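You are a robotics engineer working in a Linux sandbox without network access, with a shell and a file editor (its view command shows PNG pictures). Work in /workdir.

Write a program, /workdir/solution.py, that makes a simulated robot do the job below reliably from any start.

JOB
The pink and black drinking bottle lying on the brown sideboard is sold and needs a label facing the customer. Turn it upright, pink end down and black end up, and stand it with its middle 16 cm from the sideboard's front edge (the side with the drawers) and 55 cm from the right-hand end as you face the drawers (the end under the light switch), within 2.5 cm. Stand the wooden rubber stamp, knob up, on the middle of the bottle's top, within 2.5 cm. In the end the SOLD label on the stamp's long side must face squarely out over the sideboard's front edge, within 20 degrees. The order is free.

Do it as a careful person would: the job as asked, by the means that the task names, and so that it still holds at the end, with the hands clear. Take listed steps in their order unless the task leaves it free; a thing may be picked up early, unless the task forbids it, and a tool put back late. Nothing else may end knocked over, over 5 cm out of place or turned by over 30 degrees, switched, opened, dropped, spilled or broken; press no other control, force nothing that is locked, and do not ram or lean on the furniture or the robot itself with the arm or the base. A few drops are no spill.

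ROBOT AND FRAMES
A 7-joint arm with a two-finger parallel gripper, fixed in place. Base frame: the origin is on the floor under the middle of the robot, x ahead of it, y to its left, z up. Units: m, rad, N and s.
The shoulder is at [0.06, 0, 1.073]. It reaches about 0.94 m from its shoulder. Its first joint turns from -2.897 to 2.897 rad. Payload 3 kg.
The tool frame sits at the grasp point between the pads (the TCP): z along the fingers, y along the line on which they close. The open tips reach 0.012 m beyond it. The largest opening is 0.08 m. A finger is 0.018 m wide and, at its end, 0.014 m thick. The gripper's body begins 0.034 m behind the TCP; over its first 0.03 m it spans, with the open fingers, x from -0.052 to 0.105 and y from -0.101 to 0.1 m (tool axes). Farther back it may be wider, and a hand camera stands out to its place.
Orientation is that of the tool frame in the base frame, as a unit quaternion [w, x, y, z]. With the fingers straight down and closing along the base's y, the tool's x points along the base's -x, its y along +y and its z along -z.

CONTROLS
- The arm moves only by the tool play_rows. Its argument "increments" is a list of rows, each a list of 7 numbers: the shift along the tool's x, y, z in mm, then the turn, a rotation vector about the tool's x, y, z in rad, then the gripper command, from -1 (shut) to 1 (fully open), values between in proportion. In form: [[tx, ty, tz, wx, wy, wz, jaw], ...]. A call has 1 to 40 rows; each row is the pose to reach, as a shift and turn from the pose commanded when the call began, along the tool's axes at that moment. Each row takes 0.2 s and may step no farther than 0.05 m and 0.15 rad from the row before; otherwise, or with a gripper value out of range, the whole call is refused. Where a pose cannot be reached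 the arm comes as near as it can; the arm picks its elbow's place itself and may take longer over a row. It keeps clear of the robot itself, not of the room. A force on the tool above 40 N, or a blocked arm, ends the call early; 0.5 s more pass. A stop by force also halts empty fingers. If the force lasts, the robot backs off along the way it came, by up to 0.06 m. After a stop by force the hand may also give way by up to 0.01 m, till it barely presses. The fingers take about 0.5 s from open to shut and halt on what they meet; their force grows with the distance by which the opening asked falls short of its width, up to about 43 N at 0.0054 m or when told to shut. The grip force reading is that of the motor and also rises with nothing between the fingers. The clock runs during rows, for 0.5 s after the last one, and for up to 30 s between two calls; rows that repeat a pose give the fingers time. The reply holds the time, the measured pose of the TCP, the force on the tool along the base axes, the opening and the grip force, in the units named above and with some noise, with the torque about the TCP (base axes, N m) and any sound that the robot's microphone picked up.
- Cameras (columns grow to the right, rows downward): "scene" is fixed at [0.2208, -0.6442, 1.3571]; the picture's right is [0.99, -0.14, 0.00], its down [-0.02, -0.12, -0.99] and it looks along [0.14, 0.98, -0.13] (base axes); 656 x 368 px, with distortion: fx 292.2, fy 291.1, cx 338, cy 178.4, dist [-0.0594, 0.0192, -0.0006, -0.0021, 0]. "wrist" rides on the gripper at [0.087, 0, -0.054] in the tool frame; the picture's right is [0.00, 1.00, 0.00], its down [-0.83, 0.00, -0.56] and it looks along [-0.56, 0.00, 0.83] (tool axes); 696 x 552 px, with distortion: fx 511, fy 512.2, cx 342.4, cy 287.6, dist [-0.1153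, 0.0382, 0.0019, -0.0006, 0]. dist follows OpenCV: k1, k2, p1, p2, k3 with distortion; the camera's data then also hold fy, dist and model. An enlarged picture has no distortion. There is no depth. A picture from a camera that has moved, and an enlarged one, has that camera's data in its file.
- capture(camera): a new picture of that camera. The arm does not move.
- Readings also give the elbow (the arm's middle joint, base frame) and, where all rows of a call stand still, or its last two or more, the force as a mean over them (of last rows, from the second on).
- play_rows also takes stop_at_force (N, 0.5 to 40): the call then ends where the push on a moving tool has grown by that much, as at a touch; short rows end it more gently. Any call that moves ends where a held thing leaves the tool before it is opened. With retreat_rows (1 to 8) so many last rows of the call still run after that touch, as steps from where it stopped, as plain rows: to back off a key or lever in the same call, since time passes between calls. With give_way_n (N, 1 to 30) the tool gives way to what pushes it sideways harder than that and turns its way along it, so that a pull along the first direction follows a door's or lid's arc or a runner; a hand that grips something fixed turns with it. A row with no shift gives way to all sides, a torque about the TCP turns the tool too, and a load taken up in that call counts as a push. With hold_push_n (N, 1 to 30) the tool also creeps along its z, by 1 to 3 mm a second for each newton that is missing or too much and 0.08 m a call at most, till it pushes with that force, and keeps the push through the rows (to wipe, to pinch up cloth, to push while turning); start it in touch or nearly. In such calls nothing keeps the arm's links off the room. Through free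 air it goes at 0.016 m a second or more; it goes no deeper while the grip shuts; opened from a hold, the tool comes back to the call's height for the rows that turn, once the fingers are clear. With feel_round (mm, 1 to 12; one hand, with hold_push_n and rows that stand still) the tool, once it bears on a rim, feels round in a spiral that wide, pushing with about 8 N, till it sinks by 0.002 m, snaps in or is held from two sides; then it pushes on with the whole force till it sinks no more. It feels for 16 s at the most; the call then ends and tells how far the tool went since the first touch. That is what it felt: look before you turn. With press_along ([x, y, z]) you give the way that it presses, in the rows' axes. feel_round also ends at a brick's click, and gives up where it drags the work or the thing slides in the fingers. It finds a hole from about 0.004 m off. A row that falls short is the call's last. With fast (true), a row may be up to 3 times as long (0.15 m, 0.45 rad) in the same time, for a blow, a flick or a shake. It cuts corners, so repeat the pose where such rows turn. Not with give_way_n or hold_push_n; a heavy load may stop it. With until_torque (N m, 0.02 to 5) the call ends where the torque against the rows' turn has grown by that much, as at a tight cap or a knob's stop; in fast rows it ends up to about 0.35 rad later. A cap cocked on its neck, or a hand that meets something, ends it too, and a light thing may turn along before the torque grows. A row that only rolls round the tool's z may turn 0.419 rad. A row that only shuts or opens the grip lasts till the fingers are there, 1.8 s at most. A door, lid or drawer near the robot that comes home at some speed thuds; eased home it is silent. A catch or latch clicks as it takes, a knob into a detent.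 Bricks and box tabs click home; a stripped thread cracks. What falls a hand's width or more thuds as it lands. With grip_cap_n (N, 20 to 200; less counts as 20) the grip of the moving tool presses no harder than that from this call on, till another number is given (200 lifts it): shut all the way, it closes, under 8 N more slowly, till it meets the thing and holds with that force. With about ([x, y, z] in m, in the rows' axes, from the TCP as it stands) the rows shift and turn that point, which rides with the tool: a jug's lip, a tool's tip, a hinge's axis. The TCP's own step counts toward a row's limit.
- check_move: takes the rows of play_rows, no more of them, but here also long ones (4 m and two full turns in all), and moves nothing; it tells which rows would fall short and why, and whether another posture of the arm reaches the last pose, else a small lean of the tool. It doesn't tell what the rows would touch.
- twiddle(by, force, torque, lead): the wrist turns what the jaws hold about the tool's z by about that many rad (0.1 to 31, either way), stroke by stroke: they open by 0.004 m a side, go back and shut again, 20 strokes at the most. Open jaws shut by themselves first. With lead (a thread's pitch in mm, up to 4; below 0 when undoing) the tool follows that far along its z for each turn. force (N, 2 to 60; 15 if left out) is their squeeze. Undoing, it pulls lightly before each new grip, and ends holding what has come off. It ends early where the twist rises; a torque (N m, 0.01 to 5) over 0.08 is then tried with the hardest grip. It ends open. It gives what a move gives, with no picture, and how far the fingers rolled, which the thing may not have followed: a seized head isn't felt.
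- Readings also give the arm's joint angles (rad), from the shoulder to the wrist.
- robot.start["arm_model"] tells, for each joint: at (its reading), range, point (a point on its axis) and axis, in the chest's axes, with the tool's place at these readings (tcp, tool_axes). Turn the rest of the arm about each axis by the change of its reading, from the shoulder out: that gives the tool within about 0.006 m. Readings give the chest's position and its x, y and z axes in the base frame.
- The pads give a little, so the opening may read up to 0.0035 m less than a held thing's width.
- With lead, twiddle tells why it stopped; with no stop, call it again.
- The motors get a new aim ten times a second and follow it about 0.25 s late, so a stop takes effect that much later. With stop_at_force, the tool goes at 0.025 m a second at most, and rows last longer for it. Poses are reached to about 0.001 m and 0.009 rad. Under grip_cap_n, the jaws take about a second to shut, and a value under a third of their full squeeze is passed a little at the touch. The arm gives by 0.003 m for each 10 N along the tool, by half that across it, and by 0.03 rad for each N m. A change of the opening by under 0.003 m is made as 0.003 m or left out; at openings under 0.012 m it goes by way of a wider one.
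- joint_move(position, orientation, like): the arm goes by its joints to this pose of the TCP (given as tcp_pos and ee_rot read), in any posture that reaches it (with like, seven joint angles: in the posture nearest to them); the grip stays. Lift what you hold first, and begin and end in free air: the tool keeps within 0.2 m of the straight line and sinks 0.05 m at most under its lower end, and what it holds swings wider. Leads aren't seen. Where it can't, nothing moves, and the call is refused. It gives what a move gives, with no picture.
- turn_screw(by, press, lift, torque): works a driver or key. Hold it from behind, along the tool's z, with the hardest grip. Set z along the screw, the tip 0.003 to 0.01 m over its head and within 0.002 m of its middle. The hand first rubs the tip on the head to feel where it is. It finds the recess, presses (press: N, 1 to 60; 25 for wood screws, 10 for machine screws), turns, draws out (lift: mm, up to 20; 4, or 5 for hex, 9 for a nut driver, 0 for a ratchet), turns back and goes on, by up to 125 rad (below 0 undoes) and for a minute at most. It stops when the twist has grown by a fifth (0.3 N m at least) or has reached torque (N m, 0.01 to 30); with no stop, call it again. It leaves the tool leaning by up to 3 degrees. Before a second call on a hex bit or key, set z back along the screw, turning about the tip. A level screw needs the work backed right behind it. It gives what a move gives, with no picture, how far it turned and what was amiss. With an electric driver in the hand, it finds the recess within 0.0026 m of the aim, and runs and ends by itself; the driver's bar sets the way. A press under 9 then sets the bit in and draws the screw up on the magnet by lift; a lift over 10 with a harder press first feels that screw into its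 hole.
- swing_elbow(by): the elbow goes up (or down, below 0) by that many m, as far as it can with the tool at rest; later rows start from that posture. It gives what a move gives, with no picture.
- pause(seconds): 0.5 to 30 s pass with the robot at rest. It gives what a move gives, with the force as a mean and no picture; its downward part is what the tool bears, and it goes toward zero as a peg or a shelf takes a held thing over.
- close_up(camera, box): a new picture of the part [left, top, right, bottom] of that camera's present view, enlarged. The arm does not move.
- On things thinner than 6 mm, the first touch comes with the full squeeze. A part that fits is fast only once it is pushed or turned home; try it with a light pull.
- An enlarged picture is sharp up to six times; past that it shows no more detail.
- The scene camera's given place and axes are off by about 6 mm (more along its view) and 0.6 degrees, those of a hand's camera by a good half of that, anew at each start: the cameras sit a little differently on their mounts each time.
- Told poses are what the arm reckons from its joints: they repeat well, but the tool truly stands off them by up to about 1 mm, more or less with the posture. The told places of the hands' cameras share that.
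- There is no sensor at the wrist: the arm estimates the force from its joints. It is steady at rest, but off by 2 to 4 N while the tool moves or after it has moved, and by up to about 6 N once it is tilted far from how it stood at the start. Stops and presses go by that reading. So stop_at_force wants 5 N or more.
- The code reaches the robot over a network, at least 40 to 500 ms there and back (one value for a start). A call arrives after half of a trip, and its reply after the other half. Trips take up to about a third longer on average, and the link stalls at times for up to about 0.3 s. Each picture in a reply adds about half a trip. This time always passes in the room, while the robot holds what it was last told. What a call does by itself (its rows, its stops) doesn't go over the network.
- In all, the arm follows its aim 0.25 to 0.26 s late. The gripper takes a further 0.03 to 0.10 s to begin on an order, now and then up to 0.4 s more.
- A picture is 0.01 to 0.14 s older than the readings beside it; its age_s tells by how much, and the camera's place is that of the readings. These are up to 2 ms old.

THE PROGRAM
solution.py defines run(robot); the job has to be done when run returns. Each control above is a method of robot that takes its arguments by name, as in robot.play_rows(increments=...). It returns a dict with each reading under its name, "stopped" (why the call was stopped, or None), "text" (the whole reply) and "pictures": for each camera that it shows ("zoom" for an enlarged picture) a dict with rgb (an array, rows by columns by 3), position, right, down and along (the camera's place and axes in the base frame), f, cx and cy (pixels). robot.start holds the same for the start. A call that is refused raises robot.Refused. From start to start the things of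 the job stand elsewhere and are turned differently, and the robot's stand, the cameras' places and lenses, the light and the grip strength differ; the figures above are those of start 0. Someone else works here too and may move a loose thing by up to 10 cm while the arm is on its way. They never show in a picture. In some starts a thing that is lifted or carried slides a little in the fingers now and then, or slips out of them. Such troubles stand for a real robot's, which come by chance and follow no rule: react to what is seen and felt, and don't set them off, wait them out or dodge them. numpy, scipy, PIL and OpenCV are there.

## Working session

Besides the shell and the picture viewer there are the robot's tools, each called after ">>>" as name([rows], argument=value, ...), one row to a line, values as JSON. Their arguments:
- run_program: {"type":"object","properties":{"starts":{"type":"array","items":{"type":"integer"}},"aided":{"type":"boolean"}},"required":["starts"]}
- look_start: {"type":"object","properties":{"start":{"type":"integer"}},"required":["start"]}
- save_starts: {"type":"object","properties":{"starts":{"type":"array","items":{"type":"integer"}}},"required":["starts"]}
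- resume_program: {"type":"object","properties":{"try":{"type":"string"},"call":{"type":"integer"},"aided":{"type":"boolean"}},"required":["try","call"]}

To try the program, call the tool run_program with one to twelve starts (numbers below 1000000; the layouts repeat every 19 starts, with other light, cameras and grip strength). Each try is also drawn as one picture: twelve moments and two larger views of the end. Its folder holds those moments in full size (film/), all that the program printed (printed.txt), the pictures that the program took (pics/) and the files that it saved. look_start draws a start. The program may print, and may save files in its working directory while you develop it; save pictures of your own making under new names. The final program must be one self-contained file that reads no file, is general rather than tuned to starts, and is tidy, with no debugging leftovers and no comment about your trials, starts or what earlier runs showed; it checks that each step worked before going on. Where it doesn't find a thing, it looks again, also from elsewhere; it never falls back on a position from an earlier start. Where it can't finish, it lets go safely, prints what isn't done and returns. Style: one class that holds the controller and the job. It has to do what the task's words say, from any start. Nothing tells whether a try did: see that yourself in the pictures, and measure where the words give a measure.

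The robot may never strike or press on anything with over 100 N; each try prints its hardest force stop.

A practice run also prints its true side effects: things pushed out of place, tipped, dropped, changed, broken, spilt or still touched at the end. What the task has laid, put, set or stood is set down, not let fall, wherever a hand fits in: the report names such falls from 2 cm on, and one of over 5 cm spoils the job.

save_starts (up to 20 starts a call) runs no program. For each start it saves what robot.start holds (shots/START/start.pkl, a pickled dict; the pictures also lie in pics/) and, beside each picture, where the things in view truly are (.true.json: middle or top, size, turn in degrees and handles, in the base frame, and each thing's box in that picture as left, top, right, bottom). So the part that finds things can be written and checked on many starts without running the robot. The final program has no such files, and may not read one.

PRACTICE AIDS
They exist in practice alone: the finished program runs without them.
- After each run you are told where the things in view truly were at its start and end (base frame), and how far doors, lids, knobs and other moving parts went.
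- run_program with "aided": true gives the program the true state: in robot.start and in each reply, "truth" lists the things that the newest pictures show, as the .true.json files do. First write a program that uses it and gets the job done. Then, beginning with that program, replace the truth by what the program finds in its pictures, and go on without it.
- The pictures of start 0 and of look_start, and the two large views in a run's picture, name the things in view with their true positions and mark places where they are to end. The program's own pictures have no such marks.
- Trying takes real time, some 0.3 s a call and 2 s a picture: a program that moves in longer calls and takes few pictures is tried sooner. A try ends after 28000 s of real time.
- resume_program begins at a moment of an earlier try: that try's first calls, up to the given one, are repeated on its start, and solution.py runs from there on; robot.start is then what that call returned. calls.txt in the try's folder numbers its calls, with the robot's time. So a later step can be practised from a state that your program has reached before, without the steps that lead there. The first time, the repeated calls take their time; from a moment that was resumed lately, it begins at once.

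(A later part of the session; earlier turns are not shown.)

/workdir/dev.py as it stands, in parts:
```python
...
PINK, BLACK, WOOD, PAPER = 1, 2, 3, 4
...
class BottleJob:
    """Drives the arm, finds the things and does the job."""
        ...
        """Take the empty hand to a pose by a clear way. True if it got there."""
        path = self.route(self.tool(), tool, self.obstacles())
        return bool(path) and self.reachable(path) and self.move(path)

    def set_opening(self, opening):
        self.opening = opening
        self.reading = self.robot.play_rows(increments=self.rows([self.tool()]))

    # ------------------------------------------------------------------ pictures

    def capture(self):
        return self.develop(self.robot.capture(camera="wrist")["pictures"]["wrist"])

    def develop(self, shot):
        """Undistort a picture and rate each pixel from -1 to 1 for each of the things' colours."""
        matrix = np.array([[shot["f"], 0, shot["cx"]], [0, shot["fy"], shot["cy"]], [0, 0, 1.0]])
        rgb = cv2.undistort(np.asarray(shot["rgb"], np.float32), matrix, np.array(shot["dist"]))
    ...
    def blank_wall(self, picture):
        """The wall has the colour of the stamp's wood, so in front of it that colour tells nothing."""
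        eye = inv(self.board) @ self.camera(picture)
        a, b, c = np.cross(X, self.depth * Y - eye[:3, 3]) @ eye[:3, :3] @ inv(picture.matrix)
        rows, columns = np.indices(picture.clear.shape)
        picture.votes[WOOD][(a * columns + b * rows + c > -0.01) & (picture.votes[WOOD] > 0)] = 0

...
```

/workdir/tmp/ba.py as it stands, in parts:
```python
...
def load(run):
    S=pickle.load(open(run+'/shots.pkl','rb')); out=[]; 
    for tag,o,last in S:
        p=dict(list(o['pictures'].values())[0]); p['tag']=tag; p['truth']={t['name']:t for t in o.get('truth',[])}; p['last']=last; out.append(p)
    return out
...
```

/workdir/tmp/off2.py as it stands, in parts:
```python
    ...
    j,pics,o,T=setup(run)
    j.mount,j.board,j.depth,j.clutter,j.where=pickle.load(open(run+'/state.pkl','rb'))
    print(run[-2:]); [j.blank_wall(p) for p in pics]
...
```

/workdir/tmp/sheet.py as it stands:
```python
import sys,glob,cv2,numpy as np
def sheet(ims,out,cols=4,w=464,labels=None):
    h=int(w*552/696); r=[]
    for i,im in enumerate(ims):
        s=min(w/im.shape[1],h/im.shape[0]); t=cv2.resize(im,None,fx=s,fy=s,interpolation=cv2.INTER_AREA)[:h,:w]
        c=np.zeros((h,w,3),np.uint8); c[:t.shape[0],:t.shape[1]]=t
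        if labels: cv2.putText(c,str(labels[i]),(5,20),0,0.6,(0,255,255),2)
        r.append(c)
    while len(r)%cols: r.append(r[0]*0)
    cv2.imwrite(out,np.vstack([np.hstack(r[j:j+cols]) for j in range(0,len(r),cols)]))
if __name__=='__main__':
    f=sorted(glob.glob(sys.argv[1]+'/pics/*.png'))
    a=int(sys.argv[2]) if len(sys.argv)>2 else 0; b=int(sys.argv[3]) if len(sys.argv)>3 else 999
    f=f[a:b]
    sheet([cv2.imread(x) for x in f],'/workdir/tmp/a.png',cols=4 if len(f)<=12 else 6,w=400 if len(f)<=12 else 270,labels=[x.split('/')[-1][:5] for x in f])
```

```bash
cd /workdir; python3 tmp/sum.py 013 | cut -c1-330; sed -n '/> transfer stamp/,$p' runs/013_start1/log.txt | cut -c1-220 | head -50; echo; cut -c1-220 runs/013_start2/log.txt | head -14;  echo; sed -n '/> inspect bottle/,$p' runs/013_start5/log.txt | cut -c1-220 | head -8
```

```text
1 L1 B [45/223>45/105] h(2,1,w71,0.94) S [10/-26>10/45] STOP:stopped in row 8: the held thing left the too !recognise B [45/147>45/105] STOP:stopped in row 3: the force on the tool passe !pick !sharpen REARRANGE S NOPLAN S NOPLAN LET_GO t200.3 lo 0.69 Not done: the stamp does not stand on the bottle with its label to the front (
2 L2 B cccccccccccccccccccccccccccccc NOPLAN REARRANGE B cccccccccccccccccccccccccccccc NOPLAN B cccccccccccccccccccccccccccccc NOPLAN LET_GO t110.7 lo 0 Not done: the bottle does not stand at its place; the stamp does not stand on the bottle with its label to the front (there is no safe way to move the bottle).
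5 L5 B [45/223>45/90] h(5,1,w71,0.93) c !travel c !travel c !travel c !travel c !travel c !travel c !travel c !travel c !travel c !travel c !travel c !travel c !travel c !travel c !travel c !travel c !travel c !travel c !travel c !travel c !travel c !travel c !travel c !travel c !travel c !travel c !travel c !travel c !travel c 
7 L7 B [45/223>45/105] h(2,2,w71,0.93) S [10/-40>10/30] h(1,4,w24,0.78) t152.8 lo 0.85 
9 L9 B [45/222>45/105] h(1,1,w71,0.95) S [30/-40>30/30] !still_there !pick S [30/-40>30/30] !still_there !pick S [30/-40>30/30] !still_there !pick S [30/-40>30/30] !still_there !pick S [30/-40>30/30] !still_there !pick S [30/-40>30/30] !still_there !pick S [30/-40>30/30] !still_there !pick S [30/-40>30/30] !still_there !pick S [
12 L12 B [45/223>45/90] h(2,1,w71,0.96) c !travel c !travel c !travel c !travel c !travel c !travel c !travel c !travel c !travel c !travel c !travel c !travel c !travel c !travel c !travel c !travel c !travel c !travel c !travel c !travel c !travel c !travel c !travel c !travel c !travel c !travel c !travel c !travel c !travel 
14 L14 B [45/223>45/105] h(2,2,w71,0.96) S [20/-40>20/30] h(0,0,w24,0.58) t155.9 lo 0.77 
18 L18 B [45/223>46/105] h(1,2,w71,0.93) S c [0/-24>0/45] h(5,15,w24,0.93) t152.3 lo 0.84 
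25 L6 B cccccccccccccccccccccccc [55/223>35/105] h(1,1,w71,0.97) S cc [0/125>0/195] h(3,2,w25,0.96) t165.2 lo 0.8 
27 L8 B [45/223>45/105] h(3,1,w71,0.96) S [10/36>10/105] h(1,1,w24,0.93) t164.2 lo 0.87 
29 L10 B [45/223>45/90] h(4,2,w71,0.95) S [0/64>0/135] h(3,2,w26,0.99) t170.0 lo 0.84 
30 L11 B [45/224>45/90] h(2,2,w71,0.97) S [0/51>0/120] h(3,2,w26,0.98) t163.8 lo 0.88 
> transfer stamp call 56 pic 19 t 113.6
 < plan  grasp@[-0.    -0.001  0.047] pick [ -4.  -9. -26.] place [ 7. -7. 45.] n 1 4  pic 19 cpu 1.9
 > pick stamp call 57 pic 19 t 113.6
  < still_there True stamp [0.567 0.245 0.837] tilt 0 yaw -115 err [-1. -0. -2.] truth tilt 0 yaw -115.0 m0.89 pic 20 cpu 0.1
  < still_there True stamp [0.566 0.245 0.837] tilt 0 yaw -115 err [-2. -0. -2.] truth tilt 0 yaw -115.0 m0.83 pic 21 cpu 0.1
 < pick True w 0.0253 q [-1.9  -0.52  2.42  2.23  0.43  0.45  0.66]  pic 21 cpu 0.3
 > carry stamp call 64 pic 21 t 127.1
   stop stopped in row 8: the held thing left the tool; the commanded pose is now the measured one  [0.5672 0.2444 0.9727] [0.0, -1.7, -0.7]
  < move False   pic 21 cpu 0.0
  < release None   pic 21 cpu 0.0
 < carry None w 0.0562 q [-1.5  -0.01  2.    2.17 -0.17  0.87  1.04]  pic 21 cpu 0.0
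< transfer True   pic 21 cpu 2.2
> inspect bottle call 69 pic 21 t 134.6
 < recognise True bottle [0.587 0.417 0.835] tilt 90 yaw 54 err [ 203. -143.  -40.] truth tilt 0 yaw 96.0 m0.83 pic 23 cpu 0.8
 < sharpen True bottle [0.587 0.417 0.837] tilt 90 yaw 57 err [ 203. -143.  -38.] truth tilt 0 yaw 96.0 m0.97 pic 23 cpu 0.1
< inspect None   pic 23 cpu 1.3
> inspect stamp call 75 pic 23 t 142.5
 < recognise False stamp [0.566 0.245 0.837] tilt 0 yaw -115 err [  13. -108.   14.] truth tilt 107 yaw 63.0 m0.48 pic 25 cpu 0.8
 < recognise True stamp [0.977 0.274 0.839] tilt 0 yaw 170 err [424. -79.  16.] truth tilt 107 yaw 63.0 m0.83 pic 25 cpu 0.2
 < recognise True stamp [0.958 0.315 0.824] tilt 104 yaw -171 err [405. -38.   1.] truth tilt 107 yaw 63.0 m0.73 pic 26 cpu 0.2
 < sharpen True stamp [0.958 0.315 0.825] tilt 104 yaw -171 err [405. -38.   2.] truth tilt 107 yaw 63.0 m0.73 pic 26 cpu 0.1
< inspect None   pic 26 cpu 2.4
> transfer bottle call 84 pic 26 t 156.9
 < plan  grasp@[-0.     0.004  0.128] pick [-25. -38. 147.] place [ 43.  12. 105.] n 3 4  pic 26 cpu 1.4
 > pick bottle call 85 pic 26 t 156.9
   stop stopped in row 3: the force on the tool passed its limit at 40 N (the readings are from after the stop); the commanded pose is now the measured one  [0.4995 0.474  0.8972] [-1.9, 1.2, -0.3]
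  < move False   pic 26 cpu 0.0
 < pick False w 0.08 q [-1.46 -0.74  2.34  1.85 -0.39  0.8  -1.25]  pic 26 cpu 0.0
< transfer True   pic 26 cpu 1.4
> inspect bottle call 88 pic 26 t 170.8
 < recognise True bottle [0.365 0.587 0.835] tilt 90 yaw 35 err [-19.  27. -40.] truth tilt 0 yaw 96.0 m0.82 pic 28 cpu 1.2
 < sharpen False bottle [0.365 0.587 0.835] tilt 90 yaw 35 err [-19.  27. -40.] truth tilt 0 yaw 96.0 m0.86 pic 28 cpu 0.1
 < recognise True bottle [0.365 0.587 0.835] tilt 90 yaw 35 err [-19.  27. -40.] truth tilt 0 yaw 96.0 m0.82 pic 28 cpu 0.5
 < recognise True bottle [0.385 0.562 0.875] tilt 0 yaw 174 err [ 1.  2. -0.] truth tilt 0 yaw 96.0 m0.85 pic 30 cpu 0.5
 < sharpen True bottle [0.384 0.56  0.875] tilt 0 yaw 175 err [-0.  0.  0.] truth tilt 0 yaw 96.0 m0.81 pic 30 cpu 0.1
< inspect None   pic 30 cpu 3.8
> inspect stamp call 100 pic 30 t 187.7
 < recognise True stamp [0.946 0.303 0.824] tilt 104 yaw -168 err [393. -50.   1.] truth tilt 107 yaw 63.0 m0.68 pic 31 cpu 0.2
 < sharpen True stamp [0.945 0.303 0.826] tilt 104 yaw -168 err [392. -50.   3.] truth tilt 107 yaw 63.0 m0.69 pic 31 cpu 0.1
< inspect None   pic 31 cpu 0.5
> rearrange stamp call 103 pic 31 t 193.9
 > transfer stamp call 103 pic 31 t 193.9
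  < plan None   pic 31 cpu 0.0
 < transfer False   pic 31 cpu 0.0
 > transfer stamp call 103 pic 31 t 193.9
  < plan None   pic 31 cpu 0.0
 < transfer False   pic 31 cpu 0.0
> let_go  call 103 pic 31 t 193.9
< let_go None   pic 31 cpu 0.0
END t 200.3 calls 105 pics 31 cpu 32.671208002

> survey  call 0 pic 0 t 0
 < recognise True bottle [0.384 0.709 0.835] tilt 90 yaw 132 err [-1. -2. -1.] truth tilt 90 yaw 135.0 m0.91 pic 11 cpu 0.6
 < recognise True stamp [0.569 0.48  0.838] tilt 0 yaw -115 err [ 0. -1. -1.] truth tilt 0 yaw -115.0 m0.10 pic 11 cpu 2.6
< survey None board [0.802 0.054 0.799] -45.2 depth 0.438 clutter 14322  pic 11 cpu 16.8
> transfer bottle call 24 pic 11 t 44.9
   check: would fall short: row 8, 9, 10, 11, 12, 13, 14, 15, 16, 17, 18, 19, 20, 21, 22, 23 (row 8: joint 1 at its end (1 is at the shoulder); short by 0.011 m and 0.0 rad; another posture of the arm reaches the last po
   check: would fall short: row 8, 9, 10, 11, 12, 13, 14, 15, 16, 17, 18, 19, 20, 21, 22, 23 (row 8: joint 1 at its end (1 is at the shoulder); short by 0.011 m and 0.0 rad; another posture of the arm reaches the last po
   check: would fall short: row 8, 9, 10, 11, 12, 13, 14, 15, 16, 17, 18, 19, 20, 21, 22, 23 (row 8: joint 1 at its end (1 is at the shoulder); short by 0.011 m and 0.0 rad; another posture of the arm reaches the last po
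   check: would fall short: row 8, 9, 10, 11, 12, 13, 14, 15, 16, 17, 18, 19, 20, 21, 22, 23, 24, 25 (row 8: joint 1 at its end (1 is at the shoulder); short by 0.011 m and 0.0 rad; another posture of the arm reaches the
   check: would fall short: row 8, 9, 10, 11, 12, 13, 14, 15, 16, 17, 18, 19, 20, 21, 22, 23, 24, 25, 26, 27, 28, 29 (row 8: joint 1 at its end (1 is at the shoulder); short by 0.011 m and 0.0 rad; another posture of the
   check: would fall short: row 8, 9, 10, 11, 12, 13, 14, 15, 16, 17, 18, 19, 20, 21, 22, 23, 24, 25, 26, 27, 28, 29, 30, 31 (row 8: joint 1 at its end (1 is at the shoulder); short by 0.011 m and 0.0 rad; another postur
   check: would fall short: row 8, 9, 10, 11, 12, 13, 14, 15, 16, 17, 18, 19, 20, 21, 22, 23, 24, 25, 26, 27, 28, 29, 30, 31, 32 (row 8: joint 1 at its end (1 is at the shoulder); short by 0.011 m and 0.0 rad; another po
   check: would fall short: row 8, 9, 10, 11, 12, 13, 14, 15, 16, 17, 18, 19, 20, 21, 22, 23, 24, 25, 26, 27, 28, 29, 30, 31, 32, 33, 34 (row 8: joint 1 at its end (1 is at the shoulder); short by 0.011 m and 0.0 rad; an
   check: would fall short: row 8, 9, 10, 11, 12, 13, 14, 15, 16, 17, 18, 19, 20, 21, 22, 23, 24, 25, 26, 27, 28, 29, 30, 31, 32, 33, 34, 35 (row 8: joint 1 at its end (1 is at the shoulder); short by 0.011 m and 0.0 rad

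> inspect bottle call 44 pic 15 t 94.0
   check: would fall short: row 1, 2, 3 (row 1: joint 5, 6 at its end (1 is at the shoulder); short by 0.016 m and 0.14 rad; another posture of the arm reaches the last pose)
 < travel False   pic 15 cpu 0.0
   check: would fall short: row 1, 2, 3 (row 1: joint 5, 6 at its end (1 is at the shoulder); short by 0.018 m and 0.157 rad; another posture of the arm reaches the last pose)
 < travel False   pic 15 cpu 0.0
   check: would fall short: row 1, 2, 3, 4 (row 1: joint 5, 6 at its end (1 is at the shoulder); short by 0.008 m and 0.07 rad; another posture of the arm reaches the last pose)
 < travel False   pic 15 cpu 0.0
   check: would fall short: row 1, 2, 3, 4 (row 1: joint 5, 6 at its end (1 is at the shoulder); short by 0.014 m and 0.14 rad; another posture of the arm reaches the last pose)
```

```bash
cd /workdir; cat > tmp/q.py <<'EOF'
import pickle,sys,numpy as np
np.set_printoptions(suppress=True,linewidth=200)
st,calls=pickle.load(open(sys.argv[1]+'/rec.pkl','rb'))
if len(sys.argv)>2: print(st['arm_model'])
print('start',np.round(st['joint angles'],2),st['tcp_pos'])
for i,(n,kw,o) in enumerate(calls):
    if n in('play_rows','joint_move','swing_elbow') and o: print(i+1,n[:5],np.round(o['joint angles'],2),np.round(o['tcp_pos'],2),'el',np.round(o['elbow'],2))
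EOF
python3 tmp/q.py runs/013_start2 1 | head -20;python3 tmp/q.py runs/013_start5 | head -30
```

```text
{'at': [1.00112, -0.25237, 0.78208, 2.22041, 0.19775, 1.11055, 1.67744], 'range': [[-2.86234, 2.86234], [-1.72788, 1.72788], [-2.86234, 2.86234], [0.10472, 3.03687], [-2.86234, 2.86234], [-0.57596, 3.12414], [-3.64774, 2.07694]], 'point': [[0.06, 0.0, 0.0], [0.06, 0.0, 0.0], [0.0174, -0.0664, 0.306], [-0.0009, 0.0127, 0.3206], [-0.0578, 0.3886, 0.2223], [-0.0578, 0.3886, 0.2223], [-0.0672, 0.4761, 0.1153]], 'axis': [[0.0, 0.0, 1.0], [-0.842, 0.5394, 0.0], [-0.1347, -0.2102, 0.9683], [-0.9655, -0.192, -0.176], [-0.096, 0.8905, -0.4447], [-0.9942, -0.1072, 0.0], [0.0001, -0.0005, -1.0]], 'slides': [False, False, False, False, False, False, False], 'tcp': [-0.0672, 0.476, 0.0153], 'tool_axes': [[-1.0, -0.0007, -0.0001], [-0.0007, 1.0, -0.0005], [0.0001, -0.0005, -1.0]]}
start [ 1.   -0.25  0.78  2.22  0.2   1.11  1.68] [-0.0672, 0.4759, 1.0882]
1 play_ [ 1.15 -0.26  0.59  1.92  0.15  1.45  1.71] [-0.07  0.48  1.22] el [0.01 0.   1.4 ]
2 play_ [ 1.21 -0.57 -0.1   1.94 -0.07  1.6   0.06] [0.25 0.33 1.35] el [ 0.03 -0.1   1.38]
4 play_ [ 1.35 -0.58  0.02  1.94  0.01  1.6  -0.  ] [0.13 0.37 1.35] el [ 0.03 -0.1   1.38]
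6 play_ [ 1.18 -0.4  -0.1   1.51 -0.05  1.86  0.04] [0.26 0.33 1.45] el [ 0.05 -0.05  1.4 ]
8 play_ [ 1.05 -0.59 -0.23  1.93 -0.16  1.62  0.14] [0.36 0.24 1.35] el [ 0.02 -0.1   1.38]
10 play_ [ 0.93 -0.46 -0.35  1.51 -0.21  1.88  0.19] [0.42 0.12 1.45] el [ 0.04 -0.07  1.39]
12 play_ [ 0.77 -0.68 -0.45  1.92 -0.35  1.67  0.33] [ 0.44 -0.01  1.35] el [-0.02 -0.12  1.36]
14 play_ [ 1.95 -0.18 -0.87  1.71 -0.17  1.03 -2.21] [0.39 0.51 1.33] el [0.12 0.02 1.39]
15 play_ [ 1.81  0.32 -0.85  1.36  0.34  0.93 -3.31] [0.38 0.66 1.32] el [0.08 0.16 1.36]
17 play_ [ 1.89 -0.31 -0.8   1.96 -0.65  0.68 -2.55] [0.41 0.51 1.32] el [ 0.13 -0.02  1.39]
19 play_ [ 2.17 -0.21 -1.37  1.79 -0.28  0.6  -3.04] [0.57 0.44 1.32] el [0.16 0.01 1.38]
21 play_ [ 1.74 -0.44 -1.13  1.92 -0.49  0.63 -3.  ] [0.63 0.28 1.32] el [ 0.15 -0.09  1.37]
23 play_ [ 2.54 -0.54 -1.96  1.35 -0.57  0.77 -3.05] [0.79 0.22 1.32] el [ 0.26 -0.04  1.33]
116 play_ [ 1.07 -0.66 -0.14  2.21 -0.09  1.41  0.09] [0.3  0.29 1.27] el [ 0.01 -0.12  1.37]
start [ 0.44 -0.62  0.    2.6   0.    1.16  0.44] [0.3841, 0.1509, 1.0942]
1 play_ [ 0.42 -0.63  0.01  2.28  0.    1.5   0.43] [0.38 0.15 1.22] el [-0.05 -0.05  1.38]
2 play_ [ 0.52 -0.57 -0.05  1.94 -0.03  1.6   0.03] [0.41 0.16 1.35] el [-0.03 -0.05  1.38]
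4 play_ [ 0.84 -0.6   0.23  1.94  0.16  1.61 -0.15] [0.19 0.36 1.35] el [-0.03 -0.07  1.38]
6 play_ [ 1.02 -0.6   0.24  1.94  0.16  1.62 -0.16] [0.12 0.37 1.35] el [-0.02 -0.09  1.38]
8 play_ [ 0.86 -0.41  0.12  1.52  0.07  1.86 -0.06] [0.25 0.33 1.45] el [ 0.02 -0.03  1.4 ]
10 play_ [ 0.74 -0.57 -0.01  1.94 -0.02  1.6   0.01] [0.35 0.25 1.35] el [-0.01 -0.07  1.38]
12 play_ [ 0.59 -0.41 -0.14  1.51 -0.07  1.86  0.07] [0.42 0.14 1.45] el [ 0.02 -0.04  1.39]
14 play_ [ 0.45 -0.6  -0.26  1.93 -0.19  1.62  0.17] [0.44 0.01 1.35] el [-0.03 -0.07  1.38]
16 play_ [ 1.47 -0.38 -0.38  1.94 -0.16  1.04 -2.22] [0.34 0.45 1.34] el [ 0.08 -0.05  1.4 ]
17 play_ [ 1.63 -0.12 -0.44  1.76 -0.08  0.84 -3.09] [0.32 0.58 1.33] el [0.09 0.04 1.4 ]
19 play_ [ 1.4  -0.56 -0.29  2.23 -0.58  0.74 -2.53] [0.34 0.43 1.33] el [ 0.07 -0.11  1.38]
21 play_ [ 1.49 -0.47 -0.68  2.09 -0.45  0.64 -2.93] [0.5  0.36 1.33] el [ 0.1  -0.09  1.38]
23 play_ [ 1.28 -0.63 -0.73  2.16 -0.54  0.69 -2.96] [0.56 0.2  1.33] el [ 0.07 -0.15  1.36]
25 play_ [ 1.77 -0.26 -1.44  1.74 -0.22  0.64 -3.18] [0.72 0.15 1.33] el [ 0.15 -0.05  1.38]
28 play_ [ 1.77 -0.25 -1.44  1.75 -0.23  0.63 -3.18] [0.72 0.15 1.33] el [ 0.15 -0.05  1.38]
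29 play_ [ 1.31  0.34 -0.05  2.19 -1.84  0.35 -0.89] [0.24 0.57 0.89] el [0.11 0.18 1.34]
31 play_ [ 1.29  0.34 -0.05  2.19 -1.96  0.32 -0.82] [0.24 0.57 0.89] el [0.12 0.17 1.34]
32 play_ [ 1.23  0.55 -0.04  1.99 -2.04  0.3  -0.77] [0.28 0.6  0.84] el [0.14 0.22 1.3 ]
34 play_ [ 1.24  0.55 -0.04  1.99 -2.02  0.3  -0.79] [0.28 0.6  0.84] el [0.14 0.22 1.3 ]
35 play_ [ 0.89  0.38 -0.1   2.03 -1.75 -0.32  0.16] [0.38 0.53 0.96] el [0.19 0.14 1.34]
36 play_ [ 0.29  0.62  0.37  1.72 -2.23 -0.57  1.4 ] [0.46 0.48 0.96] el [0.29 0.1  1.29]
38 play_ [ 0.26  0.63  0.41  1.71 -2.29 -0.57  1.43] [0.46 0.48 0.96] el [0.29 0.1  1.28]
39 play_ [ 0.25  0.66  0.42  1.73 -2.27 -0.54  1.39] [0.46 0.48 0.94] el [0.3  0.09 1.28]
40 play_ [ 0.23  0.68  0.44  1.73 -2.26 -0.52  1.34] [0.46 0.48 0.93] el [0.3  0.09 1.27]
41 play_ [ 0.23  0.68  0.44  1.73 -2.26 -0.52  1.34] [0.46 0.48 0.93] el [0.3  0.09 1.27]
42 play_ [ 0.17  0.59  0.44  1.8  -2.25 -0.58  1.32] [0.46 0.45 0.96] el [0.29 0.08 1.29]
44 play_ [ 0.    0.57  0.62  1.82 -2.42 -0.57  1.46] [0.46 0.43 0.98] el [0.29 0.05 1.3 ]
```

```bash
cd /workdir; python3 - <<'EOF'
import pickle,numpy as np
st,calls=pickle.load(open('runs/013_start1/rec.pkl','rb'))
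for i in range(61,69):
    n,kw,o=calls[i]
    print(i+1,n,len(kw.get('increments',[])),o['text'][:420].replace('\n',' | ') if n=='play_rows' and i in(63,64) else '',[(t['centre'],t['tilt'],t['yaw']) for t in o.get('truth',[]) if t['name']=='rubber stamp'])
print(np.round(calls[64][1]['increments'],1)[:10])
EOF
ls runs/013_start1/film | head -5; python3 - <<'EOF'
import sys; sys.path.insert(0,'/workdir/tmp')
from sheet import *
f=sorted(glob.glob('/workdir/runs/013_start1/pics/*wrist.png')); g=sorted(glob.glob('/workdir/runs/013_start9/pics/*wrist.png'))
print(len(f),len(g))
F=f[-12:-4]+g[18:22]
sheet([cv2.imread(x) for x in F],'/workdir/tmp/a.png',4,400,[x.split('/')[-1][:5] for x in F])
EOF
sed -n '/> transfer stamp/,$p' runs/013_start9/log.txt | cut -c1-220 | head -8
```

```text
62 play_rows 15  [([0.568, 0.245, 0.839], 0, -115.0)]
63 capture 0  [([0.568, 0.245, 0.839], 0, -115.0)]
64 play_rows 1 time: 127.1 | tcp_pos: [0.5674, 0.2439, 0.8457] | ee_rot: [0.086, 0.219, 0.972, -0.021] | force: [0.6, -0.3, 3.3] | mean force: [0.61, -0.28, 3.16] | torque: [-0.02, 0.19, -0.03] | grip_width: 0.0253 | grip_force: 39.9 | joint angles: [-1.902, -0.518, 2.416, 2.234, 0.426, 0.449, 0.66] | elbow: [0.18, 0.181, 1.3171] | joints allow a turn about the tool's z of: [1.745, -4.538] | chest position: [0.0, 0.0, 1.073] | chest axes: [[1.0, 0.0, 0.0] [([0.567, 0.244, 0.84], 1, -116.0)]
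65 play_rows 40 time: 129.3 | tcp_pos: [0.5672, 0.2444, 0.9727] | ee_rot: [0.085, 0.219, 0.972, -0.017] | force: [0.0, -1.7, -0.7] | torque: [0.15, 0.07, -0.09] | grip_width: 0.0 | grip_force: 30.9 | joint angles: [-1.665, -0.229, 2.128, 2.222, 0.089, 0.691, 0.864] | elbow: [0.14, 0.1069, 1.3712] | joints allow a turn about the tool's z of: [1.745, -4.538] | chest position: [-0.0001, -0.0002, 1.073] | chest axes: [[1.0, 0.0, 0.0001], [0.0, 1.0, 0.0002],  [([0.555, 0.355, 0.828], 100, 65.0)]
66 play_rows 1  [([0.553, 0.353, 0.823], 107, 63.0)]
67 play_rows 9  [([0.553, 0.353, 0.823], 107, 63.0)]
68 check_move 1  [([0.553, 0.353, 0.823], 107, 63.0)]
69 play_rows 2  [([0.553, 0.353, 0.823], 107, 63.0)]
[[  -2.3    0.3  -14.8   -0.     0.     0.    -1. ]
 [  -4.6    0.6  -29.5   -0.     0.     0.    -1. ]
 [  -6.     0.6  -37.6   -0.     0.     0.    -1. ]
 [  -8.     0.5  -48.5   -0.     0.     0.    -1. ]
 [ -10.7    0.5  -63.7   -0.     0.     0.    -1. ]
 [ -14.2    0.4  -83.4   -0.     0.     0.    -1. ]
 [ -18.2    0.4 -105.8   -0.     0.     0.    -1. ]
 [ -22.2    0.3 -128.2   -0.     0.     0.    -1. ]
 [ -25.8    0.2 -147.9   -0.     0.     0.    -1. ]
 [ -28.5    0.2 -163.1   -0.     0.     0.    -1. ]]
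00_0s.png
01_12s.png
02_39s.png
03_60s.png
04_72s.png
32 85
> transfer stamp call 54 pic 18 t 125.2
 < plan  grasp@[-0.001 -0.002  0.048] pick [-19. -23. -40.] place [ 15. -26.  30.] n 1 4  pic 18 cpu 2.0
 > pick stamp call 55 pic 18 t 125.2
  < still_there True stamp [0.662 0.248 0.837] tilt 0 yaw -115 err [-1.  0. -2.] truth tilt 0 yaw -115.0 m0.80 pic 19 cpu 0.1
  < still_there False stamp [0.662 0.248 0.837] tilt 0 yaw -115 err [-1.  0. -2.] truth tilt 0 yaw -115.0 m0.59 pic 20 cpu 0.1
  < release None   pic 20 cpu 0.0
 < pick False w 0.056 q [-1.58 -0.88  2.02  2.    0.46  0.59  1.01]  pic 20 cpu 0.3
< transfer True   pic 20 cpu 2.3
```

View /workdir/tmp/a.png

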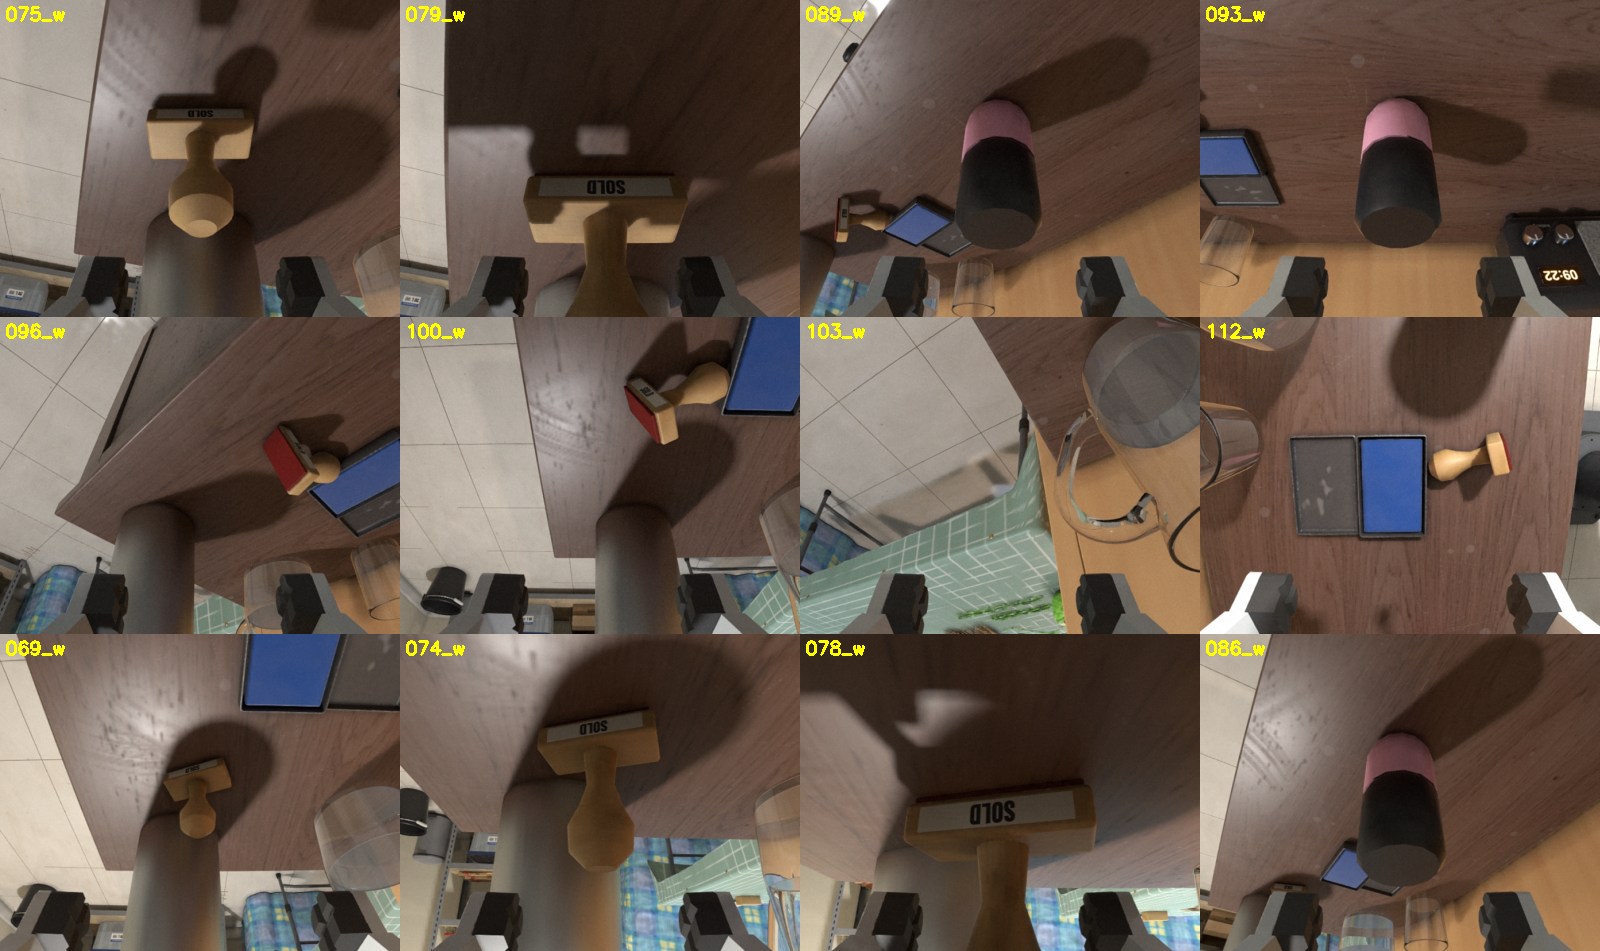

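```bash
cd /workdir/tmp; cat > rp.py <<'EOF'
import sys,pickle,time,importlib,glob; sys.path.insert(0,'/workdir'); sys.path.insert(0,'/workdir/tmp')
from dev import *
from sheet import sheet
np.set_printoptions(suppress=True,linewidth=200)
U=np.array([1,-1,0])/2**.5;V=np.array([1,1,0])/2**.5
class Fake:
    Refused=ValueError
    def __init__(s,start): s.start=start
def replay(run,state=True):
    st,calls=pickle.load(open('/workdir/runs/'+run+'/rec.pkl','rb')); j=BottleJob(Fake(st)); P=[]; T={t['name']:t for t in st.get('truth',[])}
    for i,(n,kw,o) in enumerate(calls):
        if o is None: continue
        T.update({t['name']:t for t in o.get('truth',[])})
        if n=='capture':
            s=o['pictures']['wrist']; p=j.develop(s); p.brown=np.round(j.brown,2); p.call=i+1; p.truth=dict(T); p.reading=j.reading; p.shot=s
            p.rgb=cv2.undistort(np.asarray(s['rgb']),p.matrix,np.array(s['dist'])); P.append(p)
        elif n!='check_move' and 'tcp_pos' in o: j.reading=o
    if state:
        j.mount,j.board,j.depth,j.clutter,j.where=pickle.load(open('/workdir/runs/'+run+'/state.pkl','rb'))
        for p in P: j.blank_wall(p)
    return j,P
def votes(p): return np.uint8(np.clip(np.dstack([p.votes[BLACK]*2,p.votes[WOOD],p.votes[PINK]]),0,1)*255)
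EOF
python3 - <<'EOF'
from rp import *
j,P=replay('013_start9')
print([p.brown.tolist() for p in P[:24]])
j1,Q=replay('013_start1')
S=[P[17],P[18],P[19],Q[20],Q[23],Q[24]]
sheet(sum([[np.uint8(255*(p.rgb[...,::-1]/255)**.6),votes(p)] for p in S],[]),'a.png',4,400)
EOF
```

```text
[[0.3199999928474426, -0.019999999552965164, 4.28000020980835], [0.3400000035762787, -0.019999999552965164, 4.070000171661377], [0.33000001311302185, -0.019999999552965164, 4.070000171661377], [0.3199999928474426, -0.019999999552965164, 4.21999979019165], [0.3400000035762787, -0.019999999552965164, 4.210000038146973], [0.3199999928474426, -0.019999999552965164, 4.369999885559082], [0.3100000023841858, -0.029999999329447746, 4.159999847412109], [0.3199999928474426, -0.029999999329447746, 4.130000114440918], [0.3199999928474426, -0.029999999329447746, 4.110000133514404], [0.33000001311302185, -0.029999999329447746, 4.190000057220459], [0.3100000023841858, -0.029999999329447746, 4.230000019073486], [0.30000001192092896, -0.03999999910593033, 4.46999979019165], [0.3199999928474426, -0.029999999329447746, 4.0], [0.33000001311302185, 0.0, 4.150000095367432], [0.33000001311302185, -0.029999999329447746, 4.21999979019165], [0.33000001311302185, -0.029999999329447746, 4.360000133514404], [0.3100000023841858, -0.019999999552965164, 4.380000114440918], [0.27000001072883606, -0.019999999552965164, 4.409999847412109], [0.25999999046325684, -0.009999999776482582, 4.340000152587891], [0.25999999046325684, 0.009999999776482582, 3.799999952316284], [0.2800000011920929, -0.019999999552965164, 4.230000019073486], [0.33000001311302185, -0.029999999329447746, 4.260000228881836], [0.3100000023841858, -0.019999999552965164, 4.360000133514404], [0.27000001072883606, -0.019999999552965164, 4.460000038146973]]
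```

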